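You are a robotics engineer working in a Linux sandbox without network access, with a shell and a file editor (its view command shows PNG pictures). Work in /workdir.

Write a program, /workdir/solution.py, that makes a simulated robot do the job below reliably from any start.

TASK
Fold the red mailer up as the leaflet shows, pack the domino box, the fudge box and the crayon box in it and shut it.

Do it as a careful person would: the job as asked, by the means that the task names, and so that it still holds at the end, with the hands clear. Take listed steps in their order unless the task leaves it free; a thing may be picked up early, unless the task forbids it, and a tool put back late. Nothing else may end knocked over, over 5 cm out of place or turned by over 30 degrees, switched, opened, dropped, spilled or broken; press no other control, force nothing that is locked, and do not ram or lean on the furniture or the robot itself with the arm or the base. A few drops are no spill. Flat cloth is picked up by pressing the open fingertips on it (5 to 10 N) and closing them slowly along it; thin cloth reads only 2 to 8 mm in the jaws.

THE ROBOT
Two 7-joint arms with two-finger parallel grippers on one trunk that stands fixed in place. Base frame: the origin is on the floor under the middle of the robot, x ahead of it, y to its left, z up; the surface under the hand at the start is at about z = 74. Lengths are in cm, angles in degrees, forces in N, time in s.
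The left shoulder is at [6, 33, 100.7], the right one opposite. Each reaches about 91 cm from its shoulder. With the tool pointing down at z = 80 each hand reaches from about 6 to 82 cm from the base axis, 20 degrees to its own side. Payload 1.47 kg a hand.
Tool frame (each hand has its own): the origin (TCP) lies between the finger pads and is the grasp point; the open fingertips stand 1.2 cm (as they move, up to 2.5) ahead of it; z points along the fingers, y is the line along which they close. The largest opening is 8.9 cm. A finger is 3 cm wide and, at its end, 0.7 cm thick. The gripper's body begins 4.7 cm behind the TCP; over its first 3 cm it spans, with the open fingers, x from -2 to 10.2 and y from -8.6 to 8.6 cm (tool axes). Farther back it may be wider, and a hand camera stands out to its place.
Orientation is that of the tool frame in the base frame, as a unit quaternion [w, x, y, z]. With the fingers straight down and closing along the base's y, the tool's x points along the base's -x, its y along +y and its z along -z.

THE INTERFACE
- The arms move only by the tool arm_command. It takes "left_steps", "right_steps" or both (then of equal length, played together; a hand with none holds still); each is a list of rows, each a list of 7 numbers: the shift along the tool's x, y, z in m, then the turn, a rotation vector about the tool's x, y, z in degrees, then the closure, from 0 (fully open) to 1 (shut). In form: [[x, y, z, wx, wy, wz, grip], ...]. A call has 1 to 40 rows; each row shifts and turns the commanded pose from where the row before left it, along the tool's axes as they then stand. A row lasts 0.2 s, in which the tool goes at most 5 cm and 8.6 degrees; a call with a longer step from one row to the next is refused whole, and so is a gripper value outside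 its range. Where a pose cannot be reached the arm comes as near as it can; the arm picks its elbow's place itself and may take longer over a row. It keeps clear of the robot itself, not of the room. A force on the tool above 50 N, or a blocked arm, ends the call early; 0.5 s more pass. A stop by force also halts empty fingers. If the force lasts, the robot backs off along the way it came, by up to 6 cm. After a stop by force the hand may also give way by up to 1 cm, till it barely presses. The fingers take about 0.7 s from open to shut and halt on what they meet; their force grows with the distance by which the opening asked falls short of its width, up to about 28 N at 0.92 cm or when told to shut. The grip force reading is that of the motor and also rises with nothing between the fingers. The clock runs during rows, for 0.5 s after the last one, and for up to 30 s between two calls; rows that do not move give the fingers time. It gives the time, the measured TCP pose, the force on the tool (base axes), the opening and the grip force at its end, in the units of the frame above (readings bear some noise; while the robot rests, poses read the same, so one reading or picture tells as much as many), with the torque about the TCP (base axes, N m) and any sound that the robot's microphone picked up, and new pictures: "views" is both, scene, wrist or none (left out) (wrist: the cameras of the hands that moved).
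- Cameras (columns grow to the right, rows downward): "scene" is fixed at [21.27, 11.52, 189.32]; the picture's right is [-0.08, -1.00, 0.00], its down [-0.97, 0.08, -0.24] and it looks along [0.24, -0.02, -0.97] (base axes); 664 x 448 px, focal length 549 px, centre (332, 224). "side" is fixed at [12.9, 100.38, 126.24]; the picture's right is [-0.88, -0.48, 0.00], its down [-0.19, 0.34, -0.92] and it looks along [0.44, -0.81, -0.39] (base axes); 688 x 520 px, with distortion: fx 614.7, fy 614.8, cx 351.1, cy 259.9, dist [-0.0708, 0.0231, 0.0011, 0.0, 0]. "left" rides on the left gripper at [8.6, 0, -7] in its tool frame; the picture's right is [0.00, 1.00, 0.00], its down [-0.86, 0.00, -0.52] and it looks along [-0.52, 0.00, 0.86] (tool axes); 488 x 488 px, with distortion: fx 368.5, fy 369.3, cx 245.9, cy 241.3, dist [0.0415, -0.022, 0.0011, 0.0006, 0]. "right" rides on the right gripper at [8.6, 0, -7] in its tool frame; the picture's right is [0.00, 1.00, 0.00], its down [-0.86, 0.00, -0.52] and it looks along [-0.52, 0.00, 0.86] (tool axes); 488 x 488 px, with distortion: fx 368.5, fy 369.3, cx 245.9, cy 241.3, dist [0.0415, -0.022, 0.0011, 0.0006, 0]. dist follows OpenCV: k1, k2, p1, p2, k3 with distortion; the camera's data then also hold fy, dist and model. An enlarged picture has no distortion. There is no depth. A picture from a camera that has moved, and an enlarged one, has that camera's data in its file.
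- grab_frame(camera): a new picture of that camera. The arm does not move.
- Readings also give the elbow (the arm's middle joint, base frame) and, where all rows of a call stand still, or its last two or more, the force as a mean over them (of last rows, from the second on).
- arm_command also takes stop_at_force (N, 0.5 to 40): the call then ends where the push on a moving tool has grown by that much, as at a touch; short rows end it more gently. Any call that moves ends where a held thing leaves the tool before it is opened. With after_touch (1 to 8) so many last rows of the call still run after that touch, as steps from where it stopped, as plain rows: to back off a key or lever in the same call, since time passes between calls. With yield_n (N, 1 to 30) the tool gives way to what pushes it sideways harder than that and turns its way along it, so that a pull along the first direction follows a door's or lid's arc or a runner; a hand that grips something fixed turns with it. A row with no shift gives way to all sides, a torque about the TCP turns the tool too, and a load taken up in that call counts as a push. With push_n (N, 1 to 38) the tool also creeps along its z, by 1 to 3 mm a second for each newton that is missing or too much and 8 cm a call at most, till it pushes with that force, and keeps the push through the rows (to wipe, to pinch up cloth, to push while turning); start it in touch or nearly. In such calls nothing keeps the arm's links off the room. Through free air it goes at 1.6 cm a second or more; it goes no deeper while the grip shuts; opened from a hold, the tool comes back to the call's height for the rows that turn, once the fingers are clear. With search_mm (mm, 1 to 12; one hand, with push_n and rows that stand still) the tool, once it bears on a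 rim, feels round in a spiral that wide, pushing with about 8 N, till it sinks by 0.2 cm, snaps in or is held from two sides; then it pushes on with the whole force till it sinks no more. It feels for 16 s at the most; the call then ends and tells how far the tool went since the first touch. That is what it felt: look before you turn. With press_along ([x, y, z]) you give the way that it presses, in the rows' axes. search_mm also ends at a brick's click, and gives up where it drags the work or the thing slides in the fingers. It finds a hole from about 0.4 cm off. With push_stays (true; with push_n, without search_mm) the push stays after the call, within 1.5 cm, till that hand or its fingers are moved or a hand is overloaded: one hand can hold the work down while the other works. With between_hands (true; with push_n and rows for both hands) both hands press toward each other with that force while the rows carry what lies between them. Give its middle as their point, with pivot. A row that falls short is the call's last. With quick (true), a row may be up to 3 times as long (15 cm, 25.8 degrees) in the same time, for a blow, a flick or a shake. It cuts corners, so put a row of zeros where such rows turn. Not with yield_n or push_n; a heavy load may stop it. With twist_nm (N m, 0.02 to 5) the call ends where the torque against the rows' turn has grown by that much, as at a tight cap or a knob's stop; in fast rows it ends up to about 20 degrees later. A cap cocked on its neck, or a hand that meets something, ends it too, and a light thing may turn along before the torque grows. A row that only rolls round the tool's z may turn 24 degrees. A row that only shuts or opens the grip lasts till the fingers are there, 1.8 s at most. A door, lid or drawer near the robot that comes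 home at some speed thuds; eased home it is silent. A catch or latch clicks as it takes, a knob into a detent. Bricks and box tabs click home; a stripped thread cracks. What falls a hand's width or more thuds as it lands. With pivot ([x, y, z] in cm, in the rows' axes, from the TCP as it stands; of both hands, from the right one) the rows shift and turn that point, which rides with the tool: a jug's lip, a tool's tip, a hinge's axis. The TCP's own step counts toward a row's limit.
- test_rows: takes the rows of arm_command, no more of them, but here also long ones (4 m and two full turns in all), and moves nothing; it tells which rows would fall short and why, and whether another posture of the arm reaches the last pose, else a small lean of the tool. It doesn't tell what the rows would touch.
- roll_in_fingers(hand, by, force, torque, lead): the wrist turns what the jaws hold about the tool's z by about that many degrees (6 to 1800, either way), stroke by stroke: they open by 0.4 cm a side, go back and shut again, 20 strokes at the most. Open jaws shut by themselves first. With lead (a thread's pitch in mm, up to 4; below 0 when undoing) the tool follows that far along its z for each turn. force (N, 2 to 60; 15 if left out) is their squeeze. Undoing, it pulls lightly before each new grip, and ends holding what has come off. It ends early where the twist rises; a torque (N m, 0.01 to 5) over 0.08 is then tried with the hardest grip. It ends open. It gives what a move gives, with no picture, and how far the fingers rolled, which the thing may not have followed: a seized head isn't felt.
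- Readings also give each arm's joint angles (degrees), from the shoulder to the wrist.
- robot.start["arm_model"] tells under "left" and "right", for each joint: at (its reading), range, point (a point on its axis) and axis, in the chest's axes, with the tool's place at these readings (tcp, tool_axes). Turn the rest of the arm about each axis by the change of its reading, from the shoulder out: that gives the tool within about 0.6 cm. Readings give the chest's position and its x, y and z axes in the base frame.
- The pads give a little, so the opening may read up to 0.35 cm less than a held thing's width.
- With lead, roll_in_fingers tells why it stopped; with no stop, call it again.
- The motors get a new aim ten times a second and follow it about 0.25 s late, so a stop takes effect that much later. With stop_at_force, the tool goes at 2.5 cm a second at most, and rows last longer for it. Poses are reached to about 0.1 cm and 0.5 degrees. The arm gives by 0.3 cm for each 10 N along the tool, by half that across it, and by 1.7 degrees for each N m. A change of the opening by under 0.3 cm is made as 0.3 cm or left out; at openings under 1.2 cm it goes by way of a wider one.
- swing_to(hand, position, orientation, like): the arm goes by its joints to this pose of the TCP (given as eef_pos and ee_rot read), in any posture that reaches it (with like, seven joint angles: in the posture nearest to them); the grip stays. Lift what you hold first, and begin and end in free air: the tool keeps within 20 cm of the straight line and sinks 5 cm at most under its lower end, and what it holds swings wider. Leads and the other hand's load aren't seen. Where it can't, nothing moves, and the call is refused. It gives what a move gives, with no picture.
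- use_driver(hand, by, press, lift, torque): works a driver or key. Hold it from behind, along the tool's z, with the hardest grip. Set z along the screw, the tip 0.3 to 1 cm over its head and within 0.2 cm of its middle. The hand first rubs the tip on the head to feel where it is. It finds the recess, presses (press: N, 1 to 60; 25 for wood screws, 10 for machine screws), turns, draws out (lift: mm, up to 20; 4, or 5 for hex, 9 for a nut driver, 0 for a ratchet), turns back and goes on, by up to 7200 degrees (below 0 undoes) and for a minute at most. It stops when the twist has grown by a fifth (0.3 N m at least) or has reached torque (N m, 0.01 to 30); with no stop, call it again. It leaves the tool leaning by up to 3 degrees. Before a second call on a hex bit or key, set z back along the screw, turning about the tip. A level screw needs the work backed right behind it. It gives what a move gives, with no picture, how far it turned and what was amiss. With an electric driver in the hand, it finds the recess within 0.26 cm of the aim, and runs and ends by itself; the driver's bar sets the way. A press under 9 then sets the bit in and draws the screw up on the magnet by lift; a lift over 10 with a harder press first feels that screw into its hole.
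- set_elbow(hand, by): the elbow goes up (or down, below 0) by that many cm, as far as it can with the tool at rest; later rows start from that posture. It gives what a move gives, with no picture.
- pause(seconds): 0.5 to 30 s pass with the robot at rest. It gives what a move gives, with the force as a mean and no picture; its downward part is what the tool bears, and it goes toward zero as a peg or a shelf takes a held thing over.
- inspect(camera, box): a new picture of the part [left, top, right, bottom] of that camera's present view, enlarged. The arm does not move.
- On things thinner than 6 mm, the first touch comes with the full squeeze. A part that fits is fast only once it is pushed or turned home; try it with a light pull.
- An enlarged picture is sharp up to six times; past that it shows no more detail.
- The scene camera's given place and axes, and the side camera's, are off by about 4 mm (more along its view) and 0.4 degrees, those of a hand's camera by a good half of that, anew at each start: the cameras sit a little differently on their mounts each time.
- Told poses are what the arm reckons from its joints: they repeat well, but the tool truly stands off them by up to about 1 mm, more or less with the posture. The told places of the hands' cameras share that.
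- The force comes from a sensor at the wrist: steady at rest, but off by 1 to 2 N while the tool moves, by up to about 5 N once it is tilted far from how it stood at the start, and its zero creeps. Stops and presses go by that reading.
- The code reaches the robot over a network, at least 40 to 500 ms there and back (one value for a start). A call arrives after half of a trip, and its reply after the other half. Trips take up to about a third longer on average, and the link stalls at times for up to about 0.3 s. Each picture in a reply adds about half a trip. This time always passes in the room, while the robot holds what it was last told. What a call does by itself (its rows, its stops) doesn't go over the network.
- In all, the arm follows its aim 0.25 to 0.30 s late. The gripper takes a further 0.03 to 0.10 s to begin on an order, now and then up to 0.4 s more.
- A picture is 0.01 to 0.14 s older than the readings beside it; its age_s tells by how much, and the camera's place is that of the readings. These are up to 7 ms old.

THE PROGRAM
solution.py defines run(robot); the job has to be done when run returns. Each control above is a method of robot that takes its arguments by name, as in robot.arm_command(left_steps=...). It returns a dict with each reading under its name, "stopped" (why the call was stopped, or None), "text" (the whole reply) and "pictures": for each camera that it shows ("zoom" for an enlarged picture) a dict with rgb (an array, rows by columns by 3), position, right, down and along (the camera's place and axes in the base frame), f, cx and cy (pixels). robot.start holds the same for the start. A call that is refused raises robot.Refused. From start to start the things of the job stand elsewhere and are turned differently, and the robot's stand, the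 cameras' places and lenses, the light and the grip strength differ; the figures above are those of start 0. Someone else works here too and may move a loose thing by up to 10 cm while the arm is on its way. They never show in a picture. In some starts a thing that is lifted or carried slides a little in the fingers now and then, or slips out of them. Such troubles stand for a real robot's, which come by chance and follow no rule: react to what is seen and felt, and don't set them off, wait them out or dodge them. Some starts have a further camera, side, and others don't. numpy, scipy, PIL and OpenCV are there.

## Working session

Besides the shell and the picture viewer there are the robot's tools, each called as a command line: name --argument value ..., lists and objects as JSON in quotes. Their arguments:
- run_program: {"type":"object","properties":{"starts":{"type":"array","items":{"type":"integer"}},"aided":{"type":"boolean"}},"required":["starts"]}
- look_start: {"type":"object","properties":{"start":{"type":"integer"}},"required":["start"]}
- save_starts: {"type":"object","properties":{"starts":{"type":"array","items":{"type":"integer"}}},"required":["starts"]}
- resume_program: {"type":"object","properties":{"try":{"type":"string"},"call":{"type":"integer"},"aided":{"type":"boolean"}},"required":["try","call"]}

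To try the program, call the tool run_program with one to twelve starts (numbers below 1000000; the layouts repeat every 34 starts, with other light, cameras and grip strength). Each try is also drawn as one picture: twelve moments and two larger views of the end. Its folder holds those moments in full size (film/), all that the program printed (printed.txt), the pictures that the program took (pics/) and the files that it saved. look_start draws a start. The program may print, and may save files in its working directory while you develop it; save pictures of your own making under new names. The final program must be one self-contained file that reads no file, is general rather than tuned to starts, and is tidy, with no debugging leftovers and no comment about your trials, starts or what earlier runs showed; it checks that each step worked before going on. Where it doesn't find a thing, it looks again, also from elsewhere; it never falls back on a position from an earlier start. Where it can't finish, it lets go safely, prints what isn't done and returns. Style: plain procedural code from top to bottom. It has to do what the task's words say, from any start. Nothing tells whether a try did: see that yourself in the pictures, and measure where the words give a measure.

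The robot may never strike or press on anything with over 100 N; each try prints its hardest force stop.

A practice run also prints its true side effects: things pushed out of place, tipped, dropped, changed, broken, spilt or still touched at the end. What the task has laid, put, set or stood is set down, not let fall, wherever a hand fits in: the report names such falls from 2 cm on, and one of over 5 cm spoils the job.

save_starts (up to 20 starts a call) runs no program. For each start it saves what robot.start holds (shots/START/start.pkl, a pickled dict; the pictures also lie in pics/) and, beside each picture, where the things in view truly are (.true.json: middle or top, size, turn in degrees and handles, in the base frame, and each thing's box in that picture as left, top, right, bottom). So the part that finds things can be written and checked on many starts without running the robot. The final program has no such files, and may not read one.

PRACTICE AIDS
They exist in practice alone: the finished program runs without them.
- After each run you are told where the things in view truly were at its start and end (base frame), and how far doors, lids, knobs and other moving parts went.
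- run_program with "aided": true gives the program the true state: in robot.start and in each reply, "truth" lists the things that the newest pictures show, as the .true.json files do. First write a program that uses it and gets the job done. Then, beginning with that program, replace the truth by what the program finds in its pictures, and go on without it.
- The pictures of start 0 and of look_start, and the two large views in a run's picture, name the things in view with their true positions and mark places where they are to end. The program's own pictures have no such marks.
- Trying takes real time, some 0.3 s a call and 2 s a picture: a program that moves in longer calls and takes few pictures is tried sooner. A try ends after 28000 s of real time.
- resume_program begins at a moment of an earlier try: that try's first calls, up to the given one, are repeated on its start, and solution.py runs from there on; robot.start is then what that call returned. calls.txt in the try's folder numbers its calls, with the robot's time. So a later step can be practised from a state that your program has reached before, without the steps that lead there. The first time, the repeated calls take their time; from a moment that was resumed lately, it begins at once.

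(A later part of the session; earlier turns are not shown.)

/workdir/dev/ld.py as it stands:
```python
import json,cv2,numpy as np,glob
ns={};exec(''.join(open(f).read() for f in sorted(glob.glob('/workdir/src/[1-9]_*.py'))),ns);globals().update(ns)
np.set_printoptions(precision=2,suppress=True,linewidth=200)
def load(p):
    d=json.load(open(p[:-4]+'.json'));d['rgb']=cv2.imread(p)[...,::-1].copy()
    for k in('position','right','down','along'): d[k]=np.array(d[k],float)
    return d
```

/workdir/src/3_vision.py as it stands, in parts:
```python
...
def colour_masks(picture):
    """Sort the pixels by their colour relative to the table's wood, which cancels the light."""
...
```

run_program --starts '[1088,1090,1092,1094,1096,1098,1100,1102,1104,1106,1108,1111]'

```text
start 1088: the program ran to its end; ended at 884 s after 353 calls; force stops 0; side effects: none; picture: runs/097_start1088/film.png
truly, at the start (base frame, cm): red mailer middle [47.1, 9.5, 74.1], turned 149.0 degrees; domino box middle [39.5, -31.2, 74.8], turned 0.0 degrees; red mailer inside top [46.9, 9.2, 74.3], turned 149.0 degrees; fudge box middle [61.9, 34.7, 74.8], turned 137.0 degrees; crayon box middle [60.4, -17.2, 74.8], turned -141.0 degrees; red mailer left lid wing middle [46.5, -10.4, 74.1], turned to 0.0 degrees (shut 90.0, open 0.0); red mailer tuck flap middle [33.7, -12.4, 74.1], turned to -0.0 degrees (shut 90.0, open 0.0); red mailer lid middle [38.0, -5.4, 74.1], turned to -0.0 degrees (shut 90.0, open 0.0); red mailer left back ear middle [51.3, -3.2, 74.1], turned to 0.0 degrees (shut 90.0, open 0.0); red mailer right outer wall middle [36.9, 15.8, 74.1], turned to -0.0 degrees (shut 90.0, open 0.0); red mailer right wall top middle [33.5, 17.9, 74.1],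 turned to 0.0 degrees (shut 90.0, open 0.0); red mailer back wall middle [42.5, 2.0, 74.1], turned to -0.0 degrees (shut 90.0, open 0.0); red mailer right back ear middle [33.8, 7.5, 74.1], turned to 0.0 degrees (shut 90.0, open 0.0); red mailer right inner wall middle [30.1, 19.9, 74.1], turned to 0.0 degrees (shut 90.0, open 0.0); red mailer right front ear middle [42.9, 22.3, 74.1], turned to -0.0 degrees (shut 90.0, open 0.0); red mailer right lid wing middle [29.6, -0.1, 74.1], turned to 0.0 degrees (shut 90.0, open 0.0)
truly, at the end (base frame, cm): red mailer middle [48.3, -0.9, 74.1], turned -85.0 degrees; domino box middle [48.0, -0.8, 75.1], turned 95.0 degrees; red mailer inside top [48.7, -0.8, 74.3], turned -85.0 degrees; fudge box middle [48.3, -0.8, 76.7], turned 96.0 degrees; crayon box middle [48.2, -0.8, 78.3], turned -84.0 degrees
truly, parts that move: red mailer left lid wing turns from 90 (shut) to 0 (open) degrees: 0 at the start, 0 to 172 on the way, 94 at the end; red mailer tuck flap turns from 90 (shut) to 0 (open) degrees: -0 at the start, -0 to 107.4 on the way, 89.3 at the end; red mailer lid turns from 90 (shut) to 0 (open) degrees: -0 at the start, -79.6 to 90.3 on the way, 90.3 at the end; red mailer left back ear turns from 90 (shut) to 0 (open) degrees: 0 at the start, -1.4 to 167.1 on the way, 89.5 at the end; red mailer right outer wall turns from 90 (shut) to 0 (open) degrees: -0 at the start, -0 to 90.4 on the way, 89.6 at the end; red mailer right wall top turns from 90 (shut) to 0 (open) degrees: 0 at the start, 0 to 99 on the way, 89.9 at the end; red mailer back wall turns from 90 (shut) to 0 (open) degrees: -0 at the start, -0 to 90.9 on the way, 90.9 at the end; red mailer right back ear turns from 90 (shut) to 0 (open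) degrees: 0 at the start, -1.4 to 164.3 on the way, 89.5 at the end
The mailer is folded, packed and shut.

start 1090: the program ran to its end; ended at 836 s after 382 calls; force stops 0; side effects: none; picture: runs/097_start1090/film.png
truly, at the start (base frame, cm): red mailer middle [53.3, 13.1, 74.1], turned -112.0 degrees; domino box middle [47.2, -19.8, 74.8], turned 16.0 degrees; red mailer inside top [53.6, 12.9, 74.3], turned -112.0 degrees; fudge box middle [73.8, 30.6, 74.8], turned -146.0 degrees; crayon box middle [75.1, -21.8, 74.8], turned -13.0 degrees; red mailer left front ear middle [49.2, 25.9, 74.1], turned to -0.0 degrees (shut 90.0, open 0.0); red mailer left outer wall middle [57.9, 24.2, 74.1], turned to -0.0 degrees (shut 90.0, open 0.0); red mailer front wall middle [45.2, 16.4, 74.1], turned to -0.0 degrees (shut 90.0, open 0.0); red mailer left wall top middle [59.4, 27.8, 74.1], turned to 0.0 degrees (shut 90.0, open 0.0); red mailer left inner wall middle [60.9, 31.4, 74.1], turned to 0.0 degrees (shut 90.0, open 0.0); red mailer right lid wing middle [65.5, -2.7, 74.1], turned to 0.0 degrees (shut 90.0, open 0.0); red mailer left back ear middle [65.2, 19.3, 74.1], turned to 0.0 degrees (shut 90.0, open 0.0); red mailer right back ear middle [57.4, 0.3, 74.1], turned to 0.0 degrees (shut 90.0, open 0.0); red mailer right inner wall middle [45.7, -5.3, 74.1], turned to 0.0 degrees (shut 90.0, open 0.0); red mailer right front ear middle [41.4, 6.9, 74.1], turned to -0.0 degrees (shut 90.0, open 0.0); red mailer back wall middle [61.4, 9.7, 74.1], turned to -0.0 degrees (shut 90.0, open 0.0)
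truly, at the end (base frame, cm): red mailer middle [49.5, -0.6, 74.1], turned -86.0 degrees; domino box middle [49.6, -0.6, 75.1], turned 93.0 degrees; red mailer inside top [49.9, -0.6, 74.3], turned -86.0 degrees; fudge box middle [49.6, -0.5, 76.7], turned 94.0 degrees; crayon box middle [49.6, -0.7, 78.3], turned 94.0 degrees
truly, parts that move: red mailer left front ear turns from 90 (shut) to 0 (open) degrees: -0 at the start, -0.4 to 172 on the way, 89.5 at the end; red mailer left outer wall turns from 90 (shut) to 0 (open) degrees: -0 at the start, -0.1 to 90.3 on the way, 89.6 at the end; red mailer front wall turns from 90 (shut) to 0 (open) degrees: -0 at the start, -0 to 90.5 on the way, 89.4 at the end; red mailer left wall top turns from 90 (shut) to 0 (open) degrees: 0 at the start, 0 to 99 on the way, 93.6 at the end; red mailer left inner wall turns from 90 (shut) to 0 (open) degrees: 0 at the start, -0.1 to 99.3 on the way, 85.8 at the end; red mailer right lid wing turns from 90 (shut) to 0 (open) degrees: 0 at the start, 0 to 172 on the way, 92.5 at the end; red mailer left back ear turns from 90 (shut) to 0 (open) degrees: 0 at the start, -1.2 to 168.2 on the way, 89.5 at the end; red mailer right back ear turns from 90 (shut) to 0 (open) degrees: 0 at the start, -1 to 167.8 on the way, 89.5 at the end
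The mailer is folded, packed and shut.

start 1092: the program ran to its end; ended at 774 s after 360 calls; force stops 0; side effects: none; picture: runs/097_start1092/film.png
truly, at the start (base frame, cm): red mailer middle [46.8, -0.9, 74.1], turned 145.0 degrees; domino box middle [62.7, -40.2, 74.8], turned -40.0 degrees; red mailer inside top [46.5, -1.3, 74.3], turned 145.0 degrees; fudge box middle [42.9, 31.0, 74.8], turned 90.0 degrees; crayon box middle [40.5, -35.3, 74.8], turned 121.0 degrees; red mailer left lid wing middle [44.9, -20.8, 74.1], turned to 0.0 degrees (shut 90.0, open 0.0); red mailer right outer wall middle [36.9, 5.9, 74.1], turned to -0.0 degrees (shut 90.0, open 0.0); red mailer right wall top middle [33.6, 8.2, 74.1], turned to -0.0 degrees (shut 90.0, open 0.0); red mailer right front ear middle [43.3, 12.0, 74.1], turned to -0.0 degrees (shut 90.0, open 0.0); red mailer right inner wall middle [30.5, 10.4, 74.1], turned to -0.0 degrees (shut 90.0, open 0.0); red mailer tuck flap middle [32.0, -22.0, 74.1], turned to -0.0 degrees (shut 90.0, open 0.0); red mailer right back ear middle [33.4, -2.1, 74.1], turned to 0.0 degrees (shut 90.0, open 0.0); red mailer left back ear middle [50.2, -13.9, 74.1], turned to 0.0 degrees (shut 90.0, open 0.0); red mailer lid middle [36.8, -15.2, 74.1], turned to -0.0 degrees (shut 90.0, open 0.0); red mailer front wall middle [51.8, 6.2, 74.1], turned to 0.0 degrees (shut 90.0, open 0.0); red mailer back wall middle [41.7, -8.2, 74.1], turned to -0.0 degrees (shut 90.0, open 0.0)
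truly, at the end (base frame, cm): red mailer middle [45.9, -2.0, 74.1], turned -90.0 degrees; domino box middle [45.7, -1.7, 75.1], turned 90.0 degrees; red mailer inside top [46.3, -2.0, 74.3], turned -90.0 degrees; fudge box middle [45.8, -1.8, 76.7], turned 89.0 degrees; crayon box middle [45.8, -1.7, 78.3], turned -90.0 degrees
truly, parts that move: red mailer left lid wing turns from 90 (shut) to 0 (open) degrees: 0 at the start, 0 to 172 on the way, 93.5 at the end; red mailer right outer wall turns from 90 (shut) to 0 (open) degrees: -0 at the start, -0 to 90.3 on the way, 89.6 at the end; red mailer right wall top turns from 90 (shut) to 0 (open) degrees: -0 at the start, -0 to 99 on the way, 91.9 at the end; red mailer right front ear turns from 90 (shut) to 0 (open) degrees: -0 at the start, -0.4 to 172 on the way, 89.5 at the end; red mailer right inner wall turns from 90 (shut) to 0 (open) degrees: -0 at the start, -0.1 to 109.7 on the way, 87.6 at the end; red mailer tuck flap turns from 90 (shut) to 0 (open) degrees: -0 at the start, -0 to 114.3 on the way, 89.5 at the end; red mailer right back ear turns from 90 (shut) to 0 (open) degrees: 0 at the start, -1 to 162.7 on the way, 89.5 at the end; red mailer left back ear turns from 90 (shut) to 0 (open) degrees: 0 at the start, -1.2 to 165.4 on the way, 89.5 at the end
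The mailer is folded, packed and shut.

start 1094: the program ran to its end; ended at 772 s after 361 calls; force stops 0; side effects: none; picture: runs/097_start1094/film.png
truly, at the start (base frame, cm): red mailer middle [47.5, 8.1, 74.1], turned -173.0 degrees; domino box middle [37.3, -28.5, 74.8], turned 163.0 degrees; red mailer inside top [47.5, 7.7, 74.3], turned -173.0 degrees; fudge box middle [63.0, 40.0, 74.8], turned -162.0 degrees; crayon box middle [70.6, -17.3, 74.8], turned 61.0 degrees; red mailer front wall middle [46.4, 16.8, 74.1], turned to 0.0 degrees (shut 90.0, open 0.0); red mailer left front ear middle [56.6, 17.9, 74.1], turned to -0.0 degrees (shut 90.0, open 0.0); red mailer tuck flap middle [50.5, -17.5, 74.1], turned to -0.0 degrees (shut 90.0, open 0.0); red mailer right front ear middle [36.2, 15.5, 74.1], turned to -0.0 degrees (shut 90.0, open 0.0); red mailer left outer wall middle [59.4, 9.5, 74.1], turned to -0.0 degrees (shut 90.0, open 0.0); red mailer lid middle [49.5, -9.3, 74.1], turned to -0.0 degrees (shut 90.0, open 0.0); red mailer left lid wing middle [59.3, -8.0, 74.1], turned to 0.0 degrees (shut 90.0, open 0.0); red mailer left wall top middle [63.3, 9.9, 74.1], turned to 0.0 degrees (shut 90.0, open 0.0); red mailer right outer wall middle [35.5, 6.7, 74.1], turned to -0.0 degrees (shut 90.0, open 0.0); red mailer right lid wing middle [39.7, -10.3, 74.1], turned to 0.0 degrees (shut 90.0, open 0.0); red mailer left inner wall middle [67.2, 10.4, 74.1], turned to 0.0 degrees (shut 90.0, open 0.0)
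truly, at the end (base frame, cm): red mailer middle [47.5, -1.2, 74.1], turned -92.0 degrees; domino box middle [47.2, -1.1, 75.1], turned -91.0 degrees; red mailer inside top [47.9, -1.2, 74.3], turned -92.0 degrees; fudge box middle [47.4, -1.6, 76.7], turned 88.0 degrees; crayon box middle [47.3, -1.1, 78.3], turned 88.0 degrees
truly, parts that move: red mailer front wall turns from 90 (shut) to 0 (open) degrees: 0 at the start, 0 to 90.6 on the way, 89.4 at the end; red mailer left front ear turns from 90 (shut) to 0 (open) degrees: -0 at the start, -0.4 to 172 on the way, 89.5 at the end; red mailer tuck flap turns from 90 (shut) to 0 (open) degrees: -0 at the start, -1 to 116.3 on the way, 88.2 at the end; red mailer right front ear turns from 90 (shut) to 0 (open) degrees: -0 at the start, -0.4 to 172 on the way, 89.5 at the end; red mailer left outer wall turns from 90 (shut) to 0 (open) degrees: -0 at the start, -0.1 to 90.3 on the way, 89.6 at the end; red mailer lid turns from 90 (shut) to 0 (open) degrees: -0 at the start, -79.7 to 91.5 on the way, 91.4 at the end; red mailer left lid wing turns from 90 (shut) to 0 (open) degrees: 0 at the start, 0 to 172 on the way, 92.1 at the end; red mailer left wall top turns from 90 (shut) to 0 (open) degrees: 0 at the start, 0 to 99.1 on the way, 92.5 at the end
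The mailer is folded, packed and shut.

start 1096: the program ran to its end; ended at 784 s after 362 calls; force stops 0; side effects: none; picture: runs/097_start1096/film.png
truly, at the start (base frame, cm): red mailer middle [50.3, 11.3, 74.1], turned -127.0 degrees; domino box middle [40.3, -27.3, 74.8], turned -20.0 degrees; red mailer inside top [50.6, 11.0, 74.3], turned -127.0 degrees; fudge box middle [46.4, 42.7, 74.8], turned 2.0 degrees; crayon box middle [63.4, -20.0, 74.8], turned 34.0 degrees; red mailer right lid wing middle [58.1, -7.1, 74.1], turned to 0.0 degrees (shut 90.0, open 0.0); red mailer left inner wall middle [62.3, 27.1, 74.1], turned to 0.0 degrees (shut 90.0, open 0.0); red mailer left front ear middle [49.6, 24.7, 74.1], turned to -0.0 degrees (shut 90.0, open 0.0); red mailer left wall top middle [60.0, 24.0, 74.1], turned to 0.0 degrees (shut 90.0, open 0.0); red mailer left outer wall middle [57.5, 20.8, 74.1], turned to -0.0 degrees (shut 90.0, open 0.0); red mailer tuck flap middle [70.7, -4.3, 74.1], turned to -0.0 degrees (shut 90.0, open 0.0); leaflet middle [81.6, 41.8, 87.3], turned -99.0 degrees; red mailer right back ear middle [50.9, -2.1, 74.1], turned to 0.0 degrees (shut 90.0, open 0.0); red mailer lid middle [64.2, 0.7, 74.1], turned to -0.0 degrees (shut 90.0, open 0.0); red mailer front wall middle [43.3, 16.6, 74.1], turned to -0.0 degrees (shut 90.0, open 0.0); red mailer left back ear middle [63.4, 14.2, 74.1], turned to 0.0 degrees (shut 90.0, open 0.0)
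truly, at the end (base frame, cm): red mailer middle [47.7, -1.5, 74.1], turned -93.0 degrees; domino box middle [47.5, -1.3, 75.1], turned 87.0 degrees; red mailer inside top [48.1, -1.5, 74.3], turned -93.0 degrees; fudge box middle [47.6, -1.2, 76.7], turned -93.0 degrees; crayon box middle [47.8, -1.6, 78.3], turned 87.0 degrees
truly, parts that move: red mailer right lid wing turns from 90 (shut) to 0 (open) degrees: 0 at the start, 0 to 172 on the way, 91.9 at the end; red mailer left inner wall turns from 90 (shut) to 0 (open) degrees: 0 at the start, -0.1 to 108.8 on the way, 87.1 at the end; red mailer left front ear turns from 90 (shut) to 0 (open) degrees: -0 at the start, -0.5 to 172 on the way, 89.5 at the end; red mailer left wall top turns from 90 (shut) to 0 (open) degrees: 0 at the start, 0 to 99 on the way, 92.4 at the end; red mailer left outer wall turns from 90 (shut) to 0 (open) degrees: -0 at the start, -0.1 to 90.3 on the way, 89.6 at the end; red mailer tuck flap turns from 90 (shut) to 0 (open) degrees: -0 at the start, -0 to 120.6 on the way, 89.6 at the end; red mailer right back ear turns from 90 (shut) to 0 (open) degrees: 0 at the start, -1 to 161.7 on the way, 89.5 at the end; red mailer lid turns from 90 (shut) to 0 (open) degrees: -0 at the start, -79.2 to 90.1 on the way, 90.1 at the end
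The mailer is folded, packed and shut.

start 1098: the program ran to its end; ended at 746 s after 335 calls; force stops 0; side effects: none; picture: runs/097_start1098/film.png
truly, at the start (base frame, cm): red mailer middle [55.3, 8.6, 74.1], turned -87.0 degrees; domino box middle [73.2, -34.3, 74.8], turned 5.0 degrees; red mailer inside top [55.7, 8.6, 74.3], turned -87.0 degrees; fudge box middle [70.4, 32.0, 74.8], turned -129.0 degrees; crayon box middle [84.9, -9.7, 74.8], turned -89.0 degrees; red mailer left inner wall middle [54.3, 28.4, 74.1], turned to 0.0 degrees (shut 90.0, open 0.0); red mailer left wall top middle [54.5, 24.5, 74.1], turned to 0.0 degrees (shut 90.0, open 0.0); red mailer left front ear middle [46.1, 18.4, 74.1], turned to -0.0 degrees (shut 90.0, open 0.0); red mailer right inner wall middle [56.3, -11.3, 74.1], turned to 0.0 degrees (shut 90.0, open 0.0); red mailer left outer wall middle [54.7, 20.5, 74.1], turned to -0.0 degrees (shut 90.0, open 0.0); red mailer right front ear middle [47.2, -2.2, 74.1], turned to -0.0 degrees (shut 90.0, open 0.0); red mailer right wall top middle [56.1, -7.4, 74.1], turned to 0.0 degrees (shut 90.0, open 0.0); red mailer right outer wall middle [55.9, -3.4, 74.1], turned to -0.0 degrees (shut 90.0, open 0.0); red mailer left back ear middle [63.4, 19.3, 74.1], turned to 0.0 degrees (shut 90.0, open 0.0); red mailer front wall middle [46.5, 8.1, 74.1], turned to -0.0 degrees (shut 90.0, open 0.0); red mailer back wall middle [64.1, 9.0, 74.1], turned to -0.0 degrees (shut 90.0, open 0.0)
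truly, at the end (base frame, cm): red mailer middle [48.2, -0.7, 74.1], turned -91.0 degrees; domino box middle [47.9, -0.6, 75.1], turned 90.0 degrees; red mailer inside top [48.6, -0.7, 74.3], turned -91.0 degrees; fudge box middle [48.1, -0.5, 76.7], turned 90.0 degrees; crayon box middle [48.1, -0.4, 78.3], turned -91.0 degrees
truly, parts that move: red mailer left inner wall turns from 90 (shut) to 0 (open) degrees: 0 at the start, -0.1 to 109.8 on the way, 89 at the end; red mailer left wall top turns from 90 (shut) to 0 (open) degrees: 0 at the start, 0 to 99.2 on the way, 90.5 at the end; red mailer left front ear turns from 90 (shut) to 0 (open) degrees: -0 at the start, -0.3 to 172 on the way, 89.5 at the end; red mailer right inner wall turns from 90 (shut) to 0 (open) degrees: 0 at the start, 0 to 109.8 on the way, 88.8 at the end; red mailer left outer wall turns from 90 (shut) to 0 (open) degrees: -0 at the start, -0 to 90.3 on the way, 89.6 at the end; red mailer right front ear turns from 90 (shut) to 0 (open) degrees: -0 at the start, -0.3 to 172 on the way, 89.5 at the end; red mailer right wall top turns from 90 (shut) to 0 (open) degrees: 0 at the start, 0 to 99.2 on the way, 90.7 at the end; red mailer right outer wall turns from 90 (shut) to 0 (open) degrees: -0 at the start, -0 to 90.3 on the way, 89.6 at the end
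The mailer is folded, packed and shut.

start 1100: the program ran to its end; ended at 760 s after 354 calls; force stops 0; side effects: none; picture: runs/097_start1100/film.png
truly, at the start (base frame, cm): red mailer middle [39.0, 8.6, 74.1], turned -77.0 degrees; domino box middle [62.6, -9.3, 74.8], turned -8.0 degrees; red mailer inside top [39.4, 8.7, 74.3], turned -77.0 degrees; fudge box middle [59.0, 36.5, 74.8], turned 5.0 degrees; crayon box middle [65.6, -24.9, 74.8], turned 177.0 degrees; red mailer left back ear middle [45.2, 20.5, 74.1], turned to 0.0 degrees (shut 90.0, open 0.0); red mailer left outer wall middle [36.3, 20.3, 74.1], turned to -0.0 degrees (shut 90.0, open 0.0); red mailer left wall top middle [35.4, 24.2, 74.1], turned to 0.0 degrees (shut 90.0, open 0.0); red mailer back wall middle [47.6, 10.5, 74.1], turned to -0.0 degrees (shut 90.0, open 0.0); red mailer left lid wing middle [53.7, 22.1, 74.1], turned to 0.0 degrees (shut 90.0, open 0.0); red mailer left inner wall middle [34.6, 28.0, 74.1], turned to 0.0 degrees (shut 90.0, open 0.0); red mailer left front ear middle [28.3, 16.7, 74.1], turned to -0.0 degrees (shut 90.0, open 0.0); red mailer lid middle [56.0, 12.5, 74.1], turned to -0.0 degrees (shut 90.0, open 0.0); red mailer front wall middle [30.5, 6.6, 74.1], turned to -0.0 degrees (shut 90.0, open 0.0); red mailer right back ear middle [49.7, 0.5, 74.1], turned to 0.0 degrees (shut 90.0, open 0.0); red mailer right outer wall middle [41.7, -3.1, 74.1], turned to -0.0 degrees (shut 90.0, open 0.0)
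truly, at the end (base frame, cm): red mailer middle [48.2, -1.7, 74.1], turned -93.0 degrees; domino box middle [48.1, -1.7, 75.1], turned 87.0 degrees; red mailer inside top [48.6, -1.8, 74.3], turned -93.0 degrees; fudge box middle [48.2, -1.7, 76.7], turned -93.0 degrees; crayon box middle [48.2, -1.7, 78.3], turned -93.0 degrees
truly, parts that move: red mailer left back ear turns from 90 (shut) to 0 (open) degrees: 0 at the start, -1.2 to 164.7 on the way, 89.5 at the end; red mailer left outer wall turns from 90 (shut) to 0 (open) degrees: -0 at the start, -0.3 to 90.3 on the way, 89.6 at the end; red mailer left wall top turns from 90 (shut) to 0 (open) degrees: 0 at the start, 0 to 99 on the way, 88.6 at the end; red mailer back wall turns from 90 (shut) to 0 (open) degrees: -0 at the start, -0 to 90.9 on the way, 90.9 at the end; red mailer left lid wing turns from 90 (shut) to 0 (open) degrees: 0 at the start, 0 to 172 on the way, 91.7 at the end; red mailer left inner wall turns from 90 (shut) to 0 (open) degrees: 0 at the start, -0.1 to 109.6 on the way, 90.8 at the end; red mailer left front ear turns from 90 (shut) to 0 (open) degrees: -0 at the start, -0.6 to 172 on the way, 89.5 at the end; red mailer lid turns from 90 (shut) to 0 (open) degrees: -0 at the start, -79.3 to 90.1 on the way, 90 at the end
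The mailer is folded, packed and shut.

start 1102: the program ran to its end; ended at 899 s after 477 calls; force stops 0; side effects: none; picture: runs/097_start1102/film.png
truly, at the start (base frame, cm): red mailer middle [56.9, 15.1, 74.1], turned -86.0 degrees; domino box middle [53.3, -19.6, 74.8], turned -50.0 degrees; red mailer inside top [57.3, 15.1, 74.3], turned -86.0 degrees; fudge box middle [69.5, 33.0, 74.8], turned 17.0 degrees; crayon box middle [77.7, -13.9, 74.8], turned 155.0 degrees; red mailer left front ear middle [47.6, 24.7, 74.1], turned to -0.0 degrees (shut 90.0, open 0.0); red mailer front wall middle [48.2, 14.5, 74.1], turned to 0.0 degrees (shut 90.0, open 0.0); red mailer left outer wall middle [56.1, 27.0, 74.1], turned to -0.0 degrees (shut 90.0, open 0.0); red mailer left wall top middle [55.8, 31.0, 74.1], turned to 0.0 degrees (shut 90.0, open 0.0); red mailer left inner wall middle [55.5, 34.9, 74.1], turned to 0.0 degrees (shut 90.0, open 0.0); red mailer right front ear middle [49.0, 4.2, 74.1], turned to -0.0 degrees (shut 90.0, open 0.0); red mailer left back ear middle [64.8, 25.9, 74.1], turned to 0.0 degrees (shut 90.0, open 0.0); red mailer back wall middle [65.7, 15.7, 74.1], turned to -0.0 degrees (shut 90.0, open 0.0); red mailer right outer wall middle [57.7, 3.1, 74.1], turned to -0.0 degrees (shut 90.0, open 0.0); red mailer right inner wall middle [58.3, -4.8, 74.1], turned to 0.0 degrees (shut 90.0, open 0.0); red mailer right wall top middle [58.0, -0.9, 74.1], turned to 0.0 degrees (shut 90.0, open 0.0)
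truly, at the end (base frame, cm): red mailer middle [48.1, -0.5, 74.1], turned -87.0 degrees; domino box middle [47.9, -0.7, 75.1], turned 93.0 degrees; red mailer inside top [48.5, -0.5, 74.3], turned -87.0 degrees; fudge box middle [48.3, -0.6, 76.7], turned -87.0 degrees; crayon box middle [63.0, -40.0, 74.8], turned -90.0 degrees
truly, parts that move: red mailer left front ear turns from 90 (shut) to 0 (open) degrees: -0 at the start, -0.4 to 169.6 on the way, 89.4 at the end; red mailer front wall turns from 90 (shut) to 0 (open) degrees: 0 at the start, 0 to 91.4 on the way, 89.2 at the end; red mailer left outer wall turns from 90 (shut) to 0 (open) degrees: -0 at the start, -0.1 to 90.3 on the way, 89.6 at the end; red mailer left wall top turns from 90 (shut) to 0 (open) degrees: 0 at the start, 0 to 99.2 on the way, 89.6 at the end; red mailer left inner wall turns from 90 (shut) to 0 (open) degrees: 0 at the start, -0.1 to 99.1 on the way, 89.9 at the end; red mailer right front ear turns from 90 (shut) to 0 (open) degrees: -0 at the start, -0.4 to 172 on the way, 89.5 at the end; red mailer left back ear turns from 90 (shut) to 0 (open) degrees: 0 at the start, -1.3 to 170.3 on the way, 89.4 at the end; red mailer back wall turns from 90 (shut) to 0 (open) degrees: -0 at the start, -0 to 90.4 on the way, 88.9 at the end
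Trouble while packing the crayon box: the crayon box doesn't go in.
Trouble while packing the crayon box: the crayon box doesn't go in.
Not done: packing the crayon box, steadying the mailer, shutting the lid

start 1104: the program ran to its end; ended at 803 s after 358 calls; force stops 0; side effects: none; picture: runs/097_start1104/film.png
truly, at the start (base frame, cm): red mailer middle [44.0, 20.1, 74.1], turned -78.0 degrees; domino box middle [45.9, -9.6, 74.8], turned -137.0 degrees; red mailer inside top [44.4, 20.2, 74.3], turned -78.0 degrees; fudge box middle [67.4, 37.5, 74.8], turned -136.0 degrees; crayon box middle [47.8, -24.0, 74.8], turned -4.0 degrees; red mailer right inner wall middle [48.2, 0.7, 74.1], turned to 0.0 degrees (shut 90.0, open 0.0); red mailer left wall top middle [40.6, 35.8, 74.1], turned to 0.0 degrees (shut 90.0, open 0.0); red mailer left outer wall middle [41.5, 31.9, 74.1], turned to -0.0 degrees (shut 90.0, open 0.0); red mailer left inner wall middle [39.8, 39.6, 74.1], turned to 0.0 degrees (shut 90.0, open 0.0); red mailer left back ear middle [50.3, 32.0, 74.1], turned to 0.0 degrees (shut 90.0, open 0.0); red mailer right wall top middle [47.4, 4.5, 74.1], turned to 0.0 degrees (shut 90.0, open 0.0); red mailer left front ear middle [33.4, 28.3, 74.1], turned to -0.0 degrees (shut 90.0, open 0.0); red mailer left lid wing middle [58.9, 33.5, 74.1], turned to 0.0 degrees (shut 90.0, open 0.0); red mailer right outer wall middle [46.6, 8.4, 74.1], turned to -0.0 degrees (shut 90.0, open 0.0); red mailer back wall middle [52.6, 22.0, 74.1], turned to -0.0 degrees (shut 90.0, open 0.0); red mailer right front ear middle [37.7, 8.3, 74.1], turned to -0.0 degrees (shut 90.0, open 0.0)
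truly, at the end (base frame, cm): red mailer middle [48.1, -1.0, 74.1], turned -89.0 degrees; domino box middle [48.0, -1.1, 75.1], turned -90.0 degrees; red mailer inside top [48.5, -1.0, 74.3], turned -89.0 degrees; fudge box middle [48.0, -0.9, 76.7], turned 91.0 degrees; crayon box middle [48.0, -1.1, 78.3], turned 91.0 degrees
truly, parts that move: red mailer right inner wall turns from 90 (shut) to 0 (open) degrees: 0 at the start, 0 to 110.5 on the way, 89.3 at the end; red mailer left wall top turns from 90 (shut) to 0 (open) degrees: 0 at the start, 0 to 99.2 on the way, 90.7 at the end; red mailer left outer wall turns from 90 (shut) to 0 (open) degrees: -0 at the start, -0 to 90.3 on the way, 89.6 at the end; red mailer left inner wall turns from 90 (shut) to 0 (open) degrees: 0 at the start, -0.1 to 99.4 on the way, 88.7 at the end; red mailer left back ear turns from 90 (shut) to 0 (open) degrees: 0 at the start, -1.2 to 163.7 on the way, 89.5 at the end; red mailer right wall top turns from 90 (shut) to 0 (open) degrees: 0 at the start, 0 to 99.1 on the way, 90.2 at the end; red mailer left front ear turns from 90 (shut) to 0 (open) degrees: -0 at the start, -0.4 to 172 on the way, 89.5 at the end; red mailer left lid wing turns from 90 (shut) to 0 (open) degrees: 0 at the start, 0 to 172 on the way, 92.7 at the end
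The mailer is folded, packed and shut.

start 1106: the program ran to its end; ended at 834 s after 370 calls; force stops 0; side effects: none; picture: runs/097_start1106/film.png
truly, at the start (base frame, cm): red mailer middle [43.6, 12.0, 74.1], turned 56.0 degrees; domino box middle [31.9, -15.1, 74.8], turned 107.0 degrees; red mailer inside top [43.3, 12.2, 74.3], turned 56.0 degrees; fudge box middle [41.9, 46.1, 74.8], turned 154.0 degrees; crayon box middle [40.8, -14.4, 74.8], turned 97.0 degrees; red mailer right lid wing middle [34.8, 29.9, 74.1], turned to 0.0 degrees (shut 90.0, open 0.0); red mailer right back ear middle [42.2, 25.3, 74.1], turned to 0.0 degrees (shut 90.0, open 0.0); red mailer lid middle [29.2, 21.7, 74.1], turned to -0.0 degrees (shut 90.0, open 0.0); red mailer back wall middle [36.3, 16.9, 74.1], turned to -0.0 degrees (shut 90.0, open 0.0); red mailer tuck flap middle [22.3, 26.3, 74.1], turned to -0.0 degrees (shut 90.0, open 0.0); red mailer right outer wall middle [50.3, 21.9, 74.1], turned to -0.0 degrees (shut 90.0, open 0.0); red mailer right wall top middle [52.6, 25.2, 74.1], turned to 0.0 degrees (shut 90.0, open 0.0); red mailer right inner wall middle [54.7, 28.5, 74.1], turned to 0.0 degrees (shut 90.0, open 0.0); red mailer left lid wing middle [23.7, 13.5, 74.1], turned to 0.0 degrees (shut 90.0, open 0.0); red mailer left back ear middle [30.7, 8.3, 74.1], turned to 0.0 degrees (shut 90.0, open 0.0); red mailer right front ear middle [56.5, 15.7, 74.1], turned to -0.0 degrees (shut 90.0, open 0.0)
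truly, at the end (base frame, cm): red mailer middle [48.3, -1.2, 74.1], turned -88.0 degrees; domino box middle [48.0, -1.3, 75.1], turned 91.0 degrees; red mailer inside top [48.7, -1.2, 74.3], turned -88.0 degrees; fudge box middle [48.2, -1.2, 76.7], turned 92.0 degrees; crayon box middle [48.2, -1.4, 78.3], turned 92.0 degrees
truly, parts that move: red mailer right lid wing turns from 90 (shut) to 0 (open) degrees: 0 at the start, 0 to 172 on the way, 94 at the end; red mailer right back ear turns from 90 (shut) to 0 (open) degrees: 0 at the start, -1 to 168.2 on the way, 89.5 at the end; red mailer lid turns from 90 (shut) to 0 (open) degrees: -0 at the start, -79.7 to 90.7 on the way, 90.6 at the end; red mailer back wall turns from 90 (shut) to 0 (open) degrees: -0 at the start, -0 to 91 on the way, 91 at the end; red mailer tuck flap turns from 90 (shut) to 0 (open) degrees: -0 at the start, -0.4 to 113.5 on the way, 89 at the end; red mailer right outer wall turns from 90 (shut) to 0 (open) degrees: -0 at the start, -0 to 90.3 on the way, 89.6 at the end; red mailer right wall top turns from 90 (shut) to 0 (open) degrees: 0 at the start, 0 to 99.1 on the way, 91.4 at the end; red mailer right inner wall turns from 90 (shut) to 0 (open) degrees: 0 at the start, 0 to 99.2 on the way, 88 at the end
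The mailer is folded, packed and shut.

start 1108: the program ran to its end; ended at 43 s after 28 calls; force stops 0; side effects: none; picture: runs/097_start1108/film.png
truly, at the start (base frame, cm): red mailer middle [42.1, 8.3, 74.1], turned -122.0 degrees; domino box middle [43.5, -26.7, 74.8], turned 73.0 degrees; red mailer inside top [42.4, 8.0, 74.3], turned -122.0 degrees; fudge box middle [61.5, 34.1, 74.8], turned -10.0 degrees; crayon box middle [66.1, -20.1, 74.8], turned -124.0 degrees; red mailer left outer wall middle [48.4, 18.5, 74.1], turned to -0.0 degrees (shut 90.0, open 0.0); red mailer left front ear middle [40.1, 21.5, 74.1], turned to -0.0 degrees (shut 90.0, open 0.0); red mailer left wall top middle [50.5, 21.8, 74.1], turned to 0.0 degrees (shut 90.0, open 0.0); red mailer front wall middle [34.6, 12.9, 74.1], turned to -0.0 degrees (shut 90.0, open 0.0); red mailer left back ear middle [54.9, 12.4, 74.1], turned to 0.0 degrees (shut 90.0, open 0.0); red mailer left inner wall middle [52.6, 25.1, 74.1], turned to 0.0 degrees (shut 90.0, open 0.0); red mailer back wall middle [49.6, 3.6, 74.1], turned to -0.0 degrees (shut 90.0, open 0.0); red mailer right inner wall middle [31.6, -8.6, 74.1], turned to 0.0 degrees (shut 90.0, open 0.0); red mailer right wall top middle [33.7, -5.3, 74.1], turned to 0.0 degrees (shut 90.0, open 0.0); red mailer right front ear middle [29.3, 4.1, 74.1], turned to -0.0 degrees (shut 90.0, open 0.0); red mailer right back ear middle [44.0, -5.0, 74.1], turned to 0.0 degrees (shut 90.0, open 0.0)
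truly, at the end (base frame, cm): red mailer middle [42.1, 8.3, 74.1], turned -122.0 degrees; domino box middle [43.5, -26.7, 74.8], turned 73.0 degrees; red mailer inside top [42.4, 8.0, 74.3], turned -122.0 degrees; fudge box middle [61.5, 34.1, 74.8], turned -10.0 degrees; crayon box middle [66.1, -20.1, 74.8], turned -124.0 degrees
truly, parts that move: red mailer left outer wall turns from 90 (shut) to 0 (open) degrees: -0 at the start, -0 to -0 on the way, -0 at the end; red mailer left front ear turns from 90 (shut) to 0 (open) degrees: -0 at the start, -0 to -0 on the way, -0 at the end; red mailer left wall top turns from 90 (shut) to 0 (open) degrees: 0 at the start, 0 to 0 on the way, 0 at the end; red mailer front wall turns from 90 (shut) to 0 (open) degrees: -0 at the start, -0 to -0 on the way, -0 at the end; red mailer left back ear turns from 90 (shut) to 0 (open) degrees: 0 at the start, 0 to 0 on the way, 0 at the end; red mailer left inner wall turns from 90 (shut) to 0 (open) degrees: 0 at the start, 0 to 0 on the way, 0 at the end; red mailer back wall turns from 90 (shut) to 0 (open) degrees: -0 at the start, -0 to -0 on the way, -0 at the end; red mailer right inner wall turns from 90 (shut) to 0 (open) degrees: 0 at the start, 0 to 0 on the way, 0 at the end
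Trouble while laying the blank ready: the table's edge is not in view.
Trouble while laying the blank ready: the table's edge is not in view.
Trouble while laying the blank ready: the table's edge is not in view.
Not done: laying the blank ready, raising the front wall, raising the back wall, folding the ears in, closing the right wall, closing the left wall, folding the lid's wings, folding the tuck flap, packing the domino box, packing the fudge box, packing the crayon box, steadying the mailer, shutting the lid

start 1111: the program ran to its end; ended at 748 s after 340 calls; force stops 0; side effects: none; picture: runs/097_start1111/film.png
truly, at the start (base frame, cm): red mailer middle [39.7, 29.0, 74.1], turned -95.0 degrees; domino box middle [46.4, -7.3, 74.8], turned -95.0 degrees; red mailer inside top [40.1, 28.9, 74.3], turned -95.0 degrees; fudge box middle [62.4, 52.5, 74.8], turned -55.0 degrees; crayon box middle [53.7, 4.3, 74.8], turned -4.0 degrees; red mailer right inner wall middle [38.2, 9.2, 74.1], turned to 0.0 degrees (shut 90.0, open 0.0); red mailer right wall top middle [38.5, 13.0, 74.1], turned to 0.0 degrees (shut 90.0, open 0.0); red mailer right back ear middle [47.5, 18.0, 74.1], turned to 0.0 degrees (shut 90.0, open 0.0); red mailer left inner wall middle [41.3, 48.8, 74.1], turned to 0.0 degrees (shut 90.0, open 0.0); red mailer left wall top middle [41.0, 44.9, 74.1], turned to 0.0 degrees (shut 90.0, open 0.0); red mailer right outer wall middle [38.8, 17.0, 74.1], turned to -0.0 degrees (shut 90.0, open 0.0); red mailer left outer wall middle [40.7, 40.9, 74.1], turned to -0.0 degrees (shut 90.0, open 0.0); red mailer right lid wing middle [56.2, 17.7, 74.1], turned to 0.0 degrees (shut 90.0, open 0.0); red mailer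 left back ear middle [49.2, 38.5, 74.1], turned to 0.0 degrees (shut 90.0, open 0.0); red mailer left front ear middle [31.9, 39.9, 74.1], turned to -0.0 degrees (shut 90.0, open 0.0); red mailer left lid wing middle [57.8, 37.4, 74.1], turned to 0.0 degrees (shut 90.0, open 0.0)
truly, at the end (base frame, cm): red mailer middle [46.8, -0.9, 74.1], turned -89.0 degrees; domino box middle [46.5, -1.1, 75.1], turned -89.0 degrees; red mailer inside top [47.2, -0.9, 74.3], turned -89.0 degrees; fudge box middle [46.7, -0.9, 76.7], turned -89.0 degrees; crayon box middle [46.6, -0.9, 78.3], turned -90.0 degrees
truly, parts that move: red mailer right inner wall turns from 90 (shut) to 0 (open) degrees: 0 at the start, 0 to 109.8 on the way, 87.8 at the end; red mailer right wall top turns from 90 (shut) to 0 (open) degrees: 0 at the start, 0 to 99.3 on the way, 91.7 at the end; red mailer right back ear turns from 90 (shut) to 0 (open) degrees: 0 at the start, -1.1 to 162.7 on the way, 89.5 at the end; red mailer left inner wall turns from 90 (shut) to 0 (open) degrees: 0 at the start, -0.1 to 110.6 on the way, 88.3 at the end; red mailer left wall top turns from 90 (shut) to 0 (open) degrees: 0 at the start, 0 to 98.7 on the way, 91.1 at the end; red mailer right outer wall turns from 90 (shut) to 0 (open) degrees: -0 at the start, -0.1 to 90.4 on the way, 89.6 at the end; red mailer left outer wall turns from 90 (shut) to 0 (open) degrees: -0 at the start, -0.7 to 90.3 on the way, 89.6 at the end; red mailer right lid wing turns from 90 (shut) to 0 (open) degrees: 0 at the start, 0 to 172 on the way, 94.2 at the end
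The mailer is folded, packed and shut.
```

```bash
cd /workdir; cat src/4_boxes.py; ls runs/097_start1108/pics | grep png | head -5; ls runs/097_start1102/pics | grep png | tail -22 | tr '\n' ' '; tail -22 runs/097_start1102/calls.txt | tr '\n' ';'; python3 - <<'E'
import sys;sys.path.insert(0,'dev')
from ld import *
p=load(sorted(glob.glob('runs/097_start1108/pics/*_scene.png'))[-1]);m=colour_masks(p)
cv2.imwrite('tmp/a.png',np.hstack([p['rgb'][...,::-1],np.dstack([m['glare'],m['table'],m['red']]).astype(np.uint8)*255]))
E
```

```text
# ---------------------------------------------------------------- handling the boxes

def clear_of_mailer(hand, at, place):
    """Whether the open gripper stays off the folded mailer."""
    if not job.folds or np.linalg.norm(place[:2] - job.mailer[:2]) > 30:
        return True
    position, axes = tcp_of(hand, at, place)
    points = np.vstack([along_edges(solid) for solid in mailer_solids(job.mailer, job.folds)])
    x, y, z = ((points - position) @ axes).T
    in_fingers = (abs(x) < 2.5) & (abs(y) < np.minimum(9, at[6] / 2 + 3 - 0.8 * z))
    in_body = (z < -4.5) & (x > -4.5) & (x < 11) & (abs(y) < 5.5)
    return not (in_fingers | in_body).any()


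def plan_grasp(name, boxes, hands=tuple(SIDE)):
    """The plainest grasp across a box's width that is in reach and clear of other things."""
    width = BOXES[name][1]
    others = np.vstack([to_base(along_edges(box_outline(other), 0.5), place)
                        for other, place in boxes.items() if other != name] + [[[0, 0]]])
    best = None
    for lean, skew, pitch, offset, hand, flip in itertools.product(
            (0, 15, 25, 35, 45, 52), (0, -12, 12, -24, 24), (0, -6, 6), (0, -2.5, 2.5),
            hands, (0, 180)):
        yaw = wrapped(boxes[name][2] + flip + skew, FACING - 70 * hand)
        wrist_turn = abs(yaw - FACING + 70 * hand)
        detour = lean / 10 + abs(skew) / 6 + abs(pitch) / 2 + abs(offset)
        cost = detour + wrist_turn / 200 + abs(boxes[name][1] + 33 * hand) / 60
        if wrist_turn > 115 or (best and cost > best.cost):
            continue
        place = np.append(to_base(np.array([offset, 0]), boxes[name]), yaw)
        z = 0.4 + 1.4 * sin(lean) + (width / 2 + 0.6) * abs(sin(pitch))
        grip = pose(0, 0, z, lean, pitch, 90, width)
        beside = np.abs(from_base(others, place))
        gap = min([8.5, *(2 * (beside[beside[:, 0] < 2.2 + lean / 30, 1] - 1.6))])
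        reach = min(spare_reach(hand, drawn_back(grip, distance), place) for distance in (0, 22))
        cost += 3 * max(0, 2 - reach)
        if (reach > 0.4 and gap > (width + 3 * abs(sin(skew))) / cos(skew) + 1.2
                and (not best or cost < best.cost)
                and clear_of_mailer(hand, with_jaws(grip, gap), place)):
            best = SimpleNamespace(name=name, hand=hand, place=place, grip=grip, cost=cost,
                                   opened=with_jaws(grip, gap), upright=detour == 0)
    return best


def holds(grasp):
    """Whether the jaws stand at the box's width; a slanted grasp may leave it a little askew."""
    extra = reading(grasp.hand, "finger_gap") - BOXES[grasp.name][1]
    return -0.55 < extra < (0.35 if grasp.upright else 1.1)


def pick_up(grasp, boxes):
    """Take a close look at a box and grip it. Returns the grasp made, or None if it failed."""
    name, hand = grasp.name, grasp.hand
    job.place = grasp.place
    travel(hand, drawn_back(grasp.opened, 22), drawn_back(grasp.opened, 10))
    seen = find_boxes(hand_picture(hand), [name])
    if seen and np.linalg.norm(seen[name][:2] - boxes[name][:2]) < 4:
        grasp = plan_grasp(name, {**boxes, **seen}, [hand])
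        if grasp:
            job.place = grasp.place
            move(hand, drawn_back(grasp.opened, 5))
            if not move(hand, grasp.opened, step=0.5, touch=8):
                set_jaws(hand, BOXES[name][1] - 1.2)
                if holds(grasp):
                    return grasp
            let_go(hand, grasp.opened[6])
    park(hand)
    return None


def set_down(grasp, place):
    """Carry a held box to a place on the table, just above the other boxes, and let go of it."""
    hand = grasp.hand
    resting = with_jaws(grasp.grip, job.gap[hand])
    carried = shifted(resting, z=2.5)
    move(hand, changed(aimed(hand), z=carried[2]), step=1)
    if holds(grasp):
        move_hands([hand], [(place, carried)], step=2)
    if holds(grasp):
        move(hand, resting, step=0.4, touch=6)
    let_go(hand, BOXES[grasp.name][1] + 2)
    park(hand)


def free_spot(grasp, view, busy):
    """Where the hand can put a box so that it is out of the way and easy to take again."""
    points, hand = map_points(), grasp.hand
    others = sum((drawn([box_outline(name)], place) for name, place in view.boxes.items()
                  if name != grasp.name), np.zeros(MAP_SHAPE))
    blocked = np.float32((view.room < 2.5) | (distance_from(busy) < 1.5)
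                         | (distance_from(others) < 5))
    stretch = np.linalg.norm(points - shoulder(hand)[:2], axis=-1)
    handy = (stretch > 30) & (stretch < 63) & (points[..., 1] * hand < -12)
    score = (np.minimum(view.room, 8) - 0.3 * np.linalg.norm(points - (50, -40 * hand), axis=-1)
             - 1e3 * ~handy)
    outline = box_outline(grasp.name) + [from_base(view.boxes[grasp.name][:2], grasp.place)[0], 0]
    yaws = [FACING - 90 * hand, FACING]
    value, spot = best_place([score - 1e4 * mean_under(blocked, stencil([outline], yaw, 10))
                              for yaw in yaws], yaws)
    require(value > -500, f"there is no room to put the {grasp.name} aside")
    return spot


def put_aside(names, view, busy):
    """Move the easiest of the named boxes to a free spot."""
    grasps = [grasp for grasp in (plan_grasp(name, view.boxes) for name in names) if grasp]
    require(grasps, f"the {names[0]} is out of reach")
    grasp = min(grasps, key=lambda candidate: candidate.cost)
    free_spot(grasp, view, busy)
    grasp = pick_up(grasp, view.boxes)
    if grasp:
        set_down(grasp, free_spot(grasp, view, busy))


def work_area(place):
    """The part of the table over which the hands pass low while they fold the mailer."""
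    return drawn([rectangle(-31, 31, -14, 13), rectangle(-17, 24, 13, 31)], place)


000_left.png
000_right.png
000_scene.png
000_side.png
004_scene.png
459_right.png 466_scene.png 467_zoom.png 469_right.png 474_scene.png 475_zoom.png 477_right.png 482_scene.png 483_zoom.png 485_right.png 490_scene.png 491_zoom.png 493_right.png 498_scene.png 499_zoom.png 501_right.png 506_scene.png 507_zoom.png 509_right.png 514_scene.png 515_zoom.png 517_right.png 456 866.7 s arm_command;457 866.8 s grab_frame;458 868.5 s arm_command;459 871.2 s swing_to;460 872.1 s swing_to;461 873.7 s swing_to;462 873.8 s grab_frame;463 873.9 s inspect;464 879.8 s arm_command;465 879.9 s grab_frame;466 881.7 s arm_command;467 883.8 s swing_to;468 884.6 s swing_to;469 885.4 s swing_to;470 885.5 s grab_frame;471 885.7 s inspect;472 891.4 s arm_command;473 891.5 s grab_frame;474 893.6 s arm_command;475 896.4 s swing_to;476 897.2 s swing_to;477 898.8 s swing_to;
```

View /workdir/tmp/a.png

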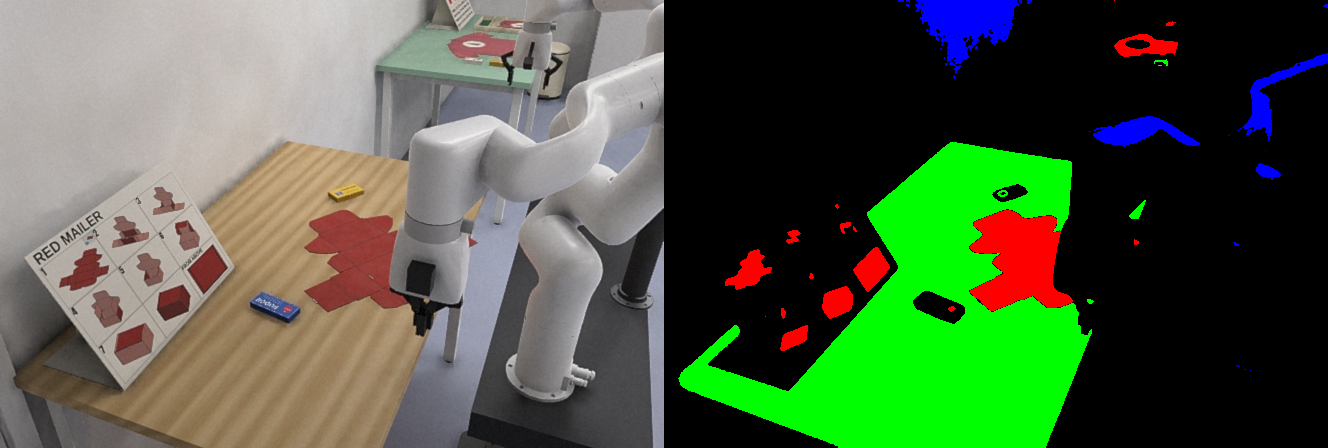

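```bash
cd /workdir && python3 - <<'E'
import sys,re;sys.path.insert(0,'dev')
from ld import *
C={}
for f in glob.glob('runs/*/pics/000_scene.json')+glob.glob('shots/*/pics/*scene.json'):
    n=int(re.search(r'(?:start|shots/)(\d+)',f).group(1));d=json.load(open(f));C[n]=(np.round(d['position']).astype(int).tolist(),round(d['f']))
for l in range(34): print(l,*['%d:%s'%(n,C[n][0]) for n in sorted(C) if n%34==l])
p=load('runs/097_start1102/pics/517_right.png');m=colour_masks(p)
q=load('runs/097_start1102/pics/514_scene.png')
cv2.imwrite('tmp/a.png',np.hstack([p['rgb'][...,::-1],np.dstack([m['glare'],m['table'],m['yellow']]).astype(np.uint8)*255,cv2.resize(q['rgb'][...,::-1],(723,488))]))
E
```

```text
0 0:[21, 12, 189] 1088:[24, 11, 190]
1 1:[53, -16, 188] 1021:[50, 2, 226]
2 2:[26, 1, 183] 1022:[30, -14, 181] 1090:[31, 7, 185]
3 3:[27, -22, 199] 1023:[37, 19, 190]
4 4:[13, 21, 187] 1024:[-7, -21, 217] 1092:[48, -17, 191]
5 5:[9, 21, 218] 1025:[10, 1, 219]
6 6:[19, -16, 222] 1094:[1, 28, 220]
7 7:[38, 3, 187] 1061:[21, -16, 220]
8 8:[68, 23, 188] 1062:[62, 18, 190] 1096:[14, 4, 185]
9 9:[45, -18, 194] 1029:[58, -7, 190]
10 10:[74, -21, 186] 1030:[74, -5, 189] 1098:[66, 15, 191]
11 11:[43, 36, 182] 1031:[41, 11, 185]
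12 12:[52, -8, 189] 1032:[-3, 19, 219] 1100:[8, -3, 202]
13 13:[38, -5, 188] 1033:[37, -2, 188] 1067:[36, -15, 186]
14 14:[17, -8, 214] 1068:[21, -12, 214] 1102:[38, 43, 182]
15 15:[13, -15, 219] 1069:[41, 7, 191]
16 16:[2, 30, 219] 1104:[5, 15, 220]
17 17:[55, 4, 190] 1037:[18, 29, 183]
18 18:[15, 18, 194] 1038:[49, 33, 195] 1106:[-8, 3, 223]
19 19:[86, -33, 196]
20 20:[27, -1, 190] 1108:[11, 126, 160]
21 21:[18, 34, 219] 1075:[16, 25, 219]
22 22:[15, 30, 181] 1076:[67, 18, 184]
23 23:[20, 21, 186] 1111:[26, 13, 186]
24 24:[72, 27, 185] 1078:[43, 8, 186]
25 25:[32, 16, 181]
26 26:[37, 6, 187] 1080:[42, 9, 188]
27 27:[58, 19, 190] 1081:[62, -7, 189]
28 28:[-4, 22, 218]
29 29:[0, -6, 213] 1083:[58, -7, 186]
30 30:[20, 3, 186]
31 31:[46, -31, 180]
32 32:[25, 4, 191]
33 33:[19, -19, 186] 1087:[21, -5, 188]
```

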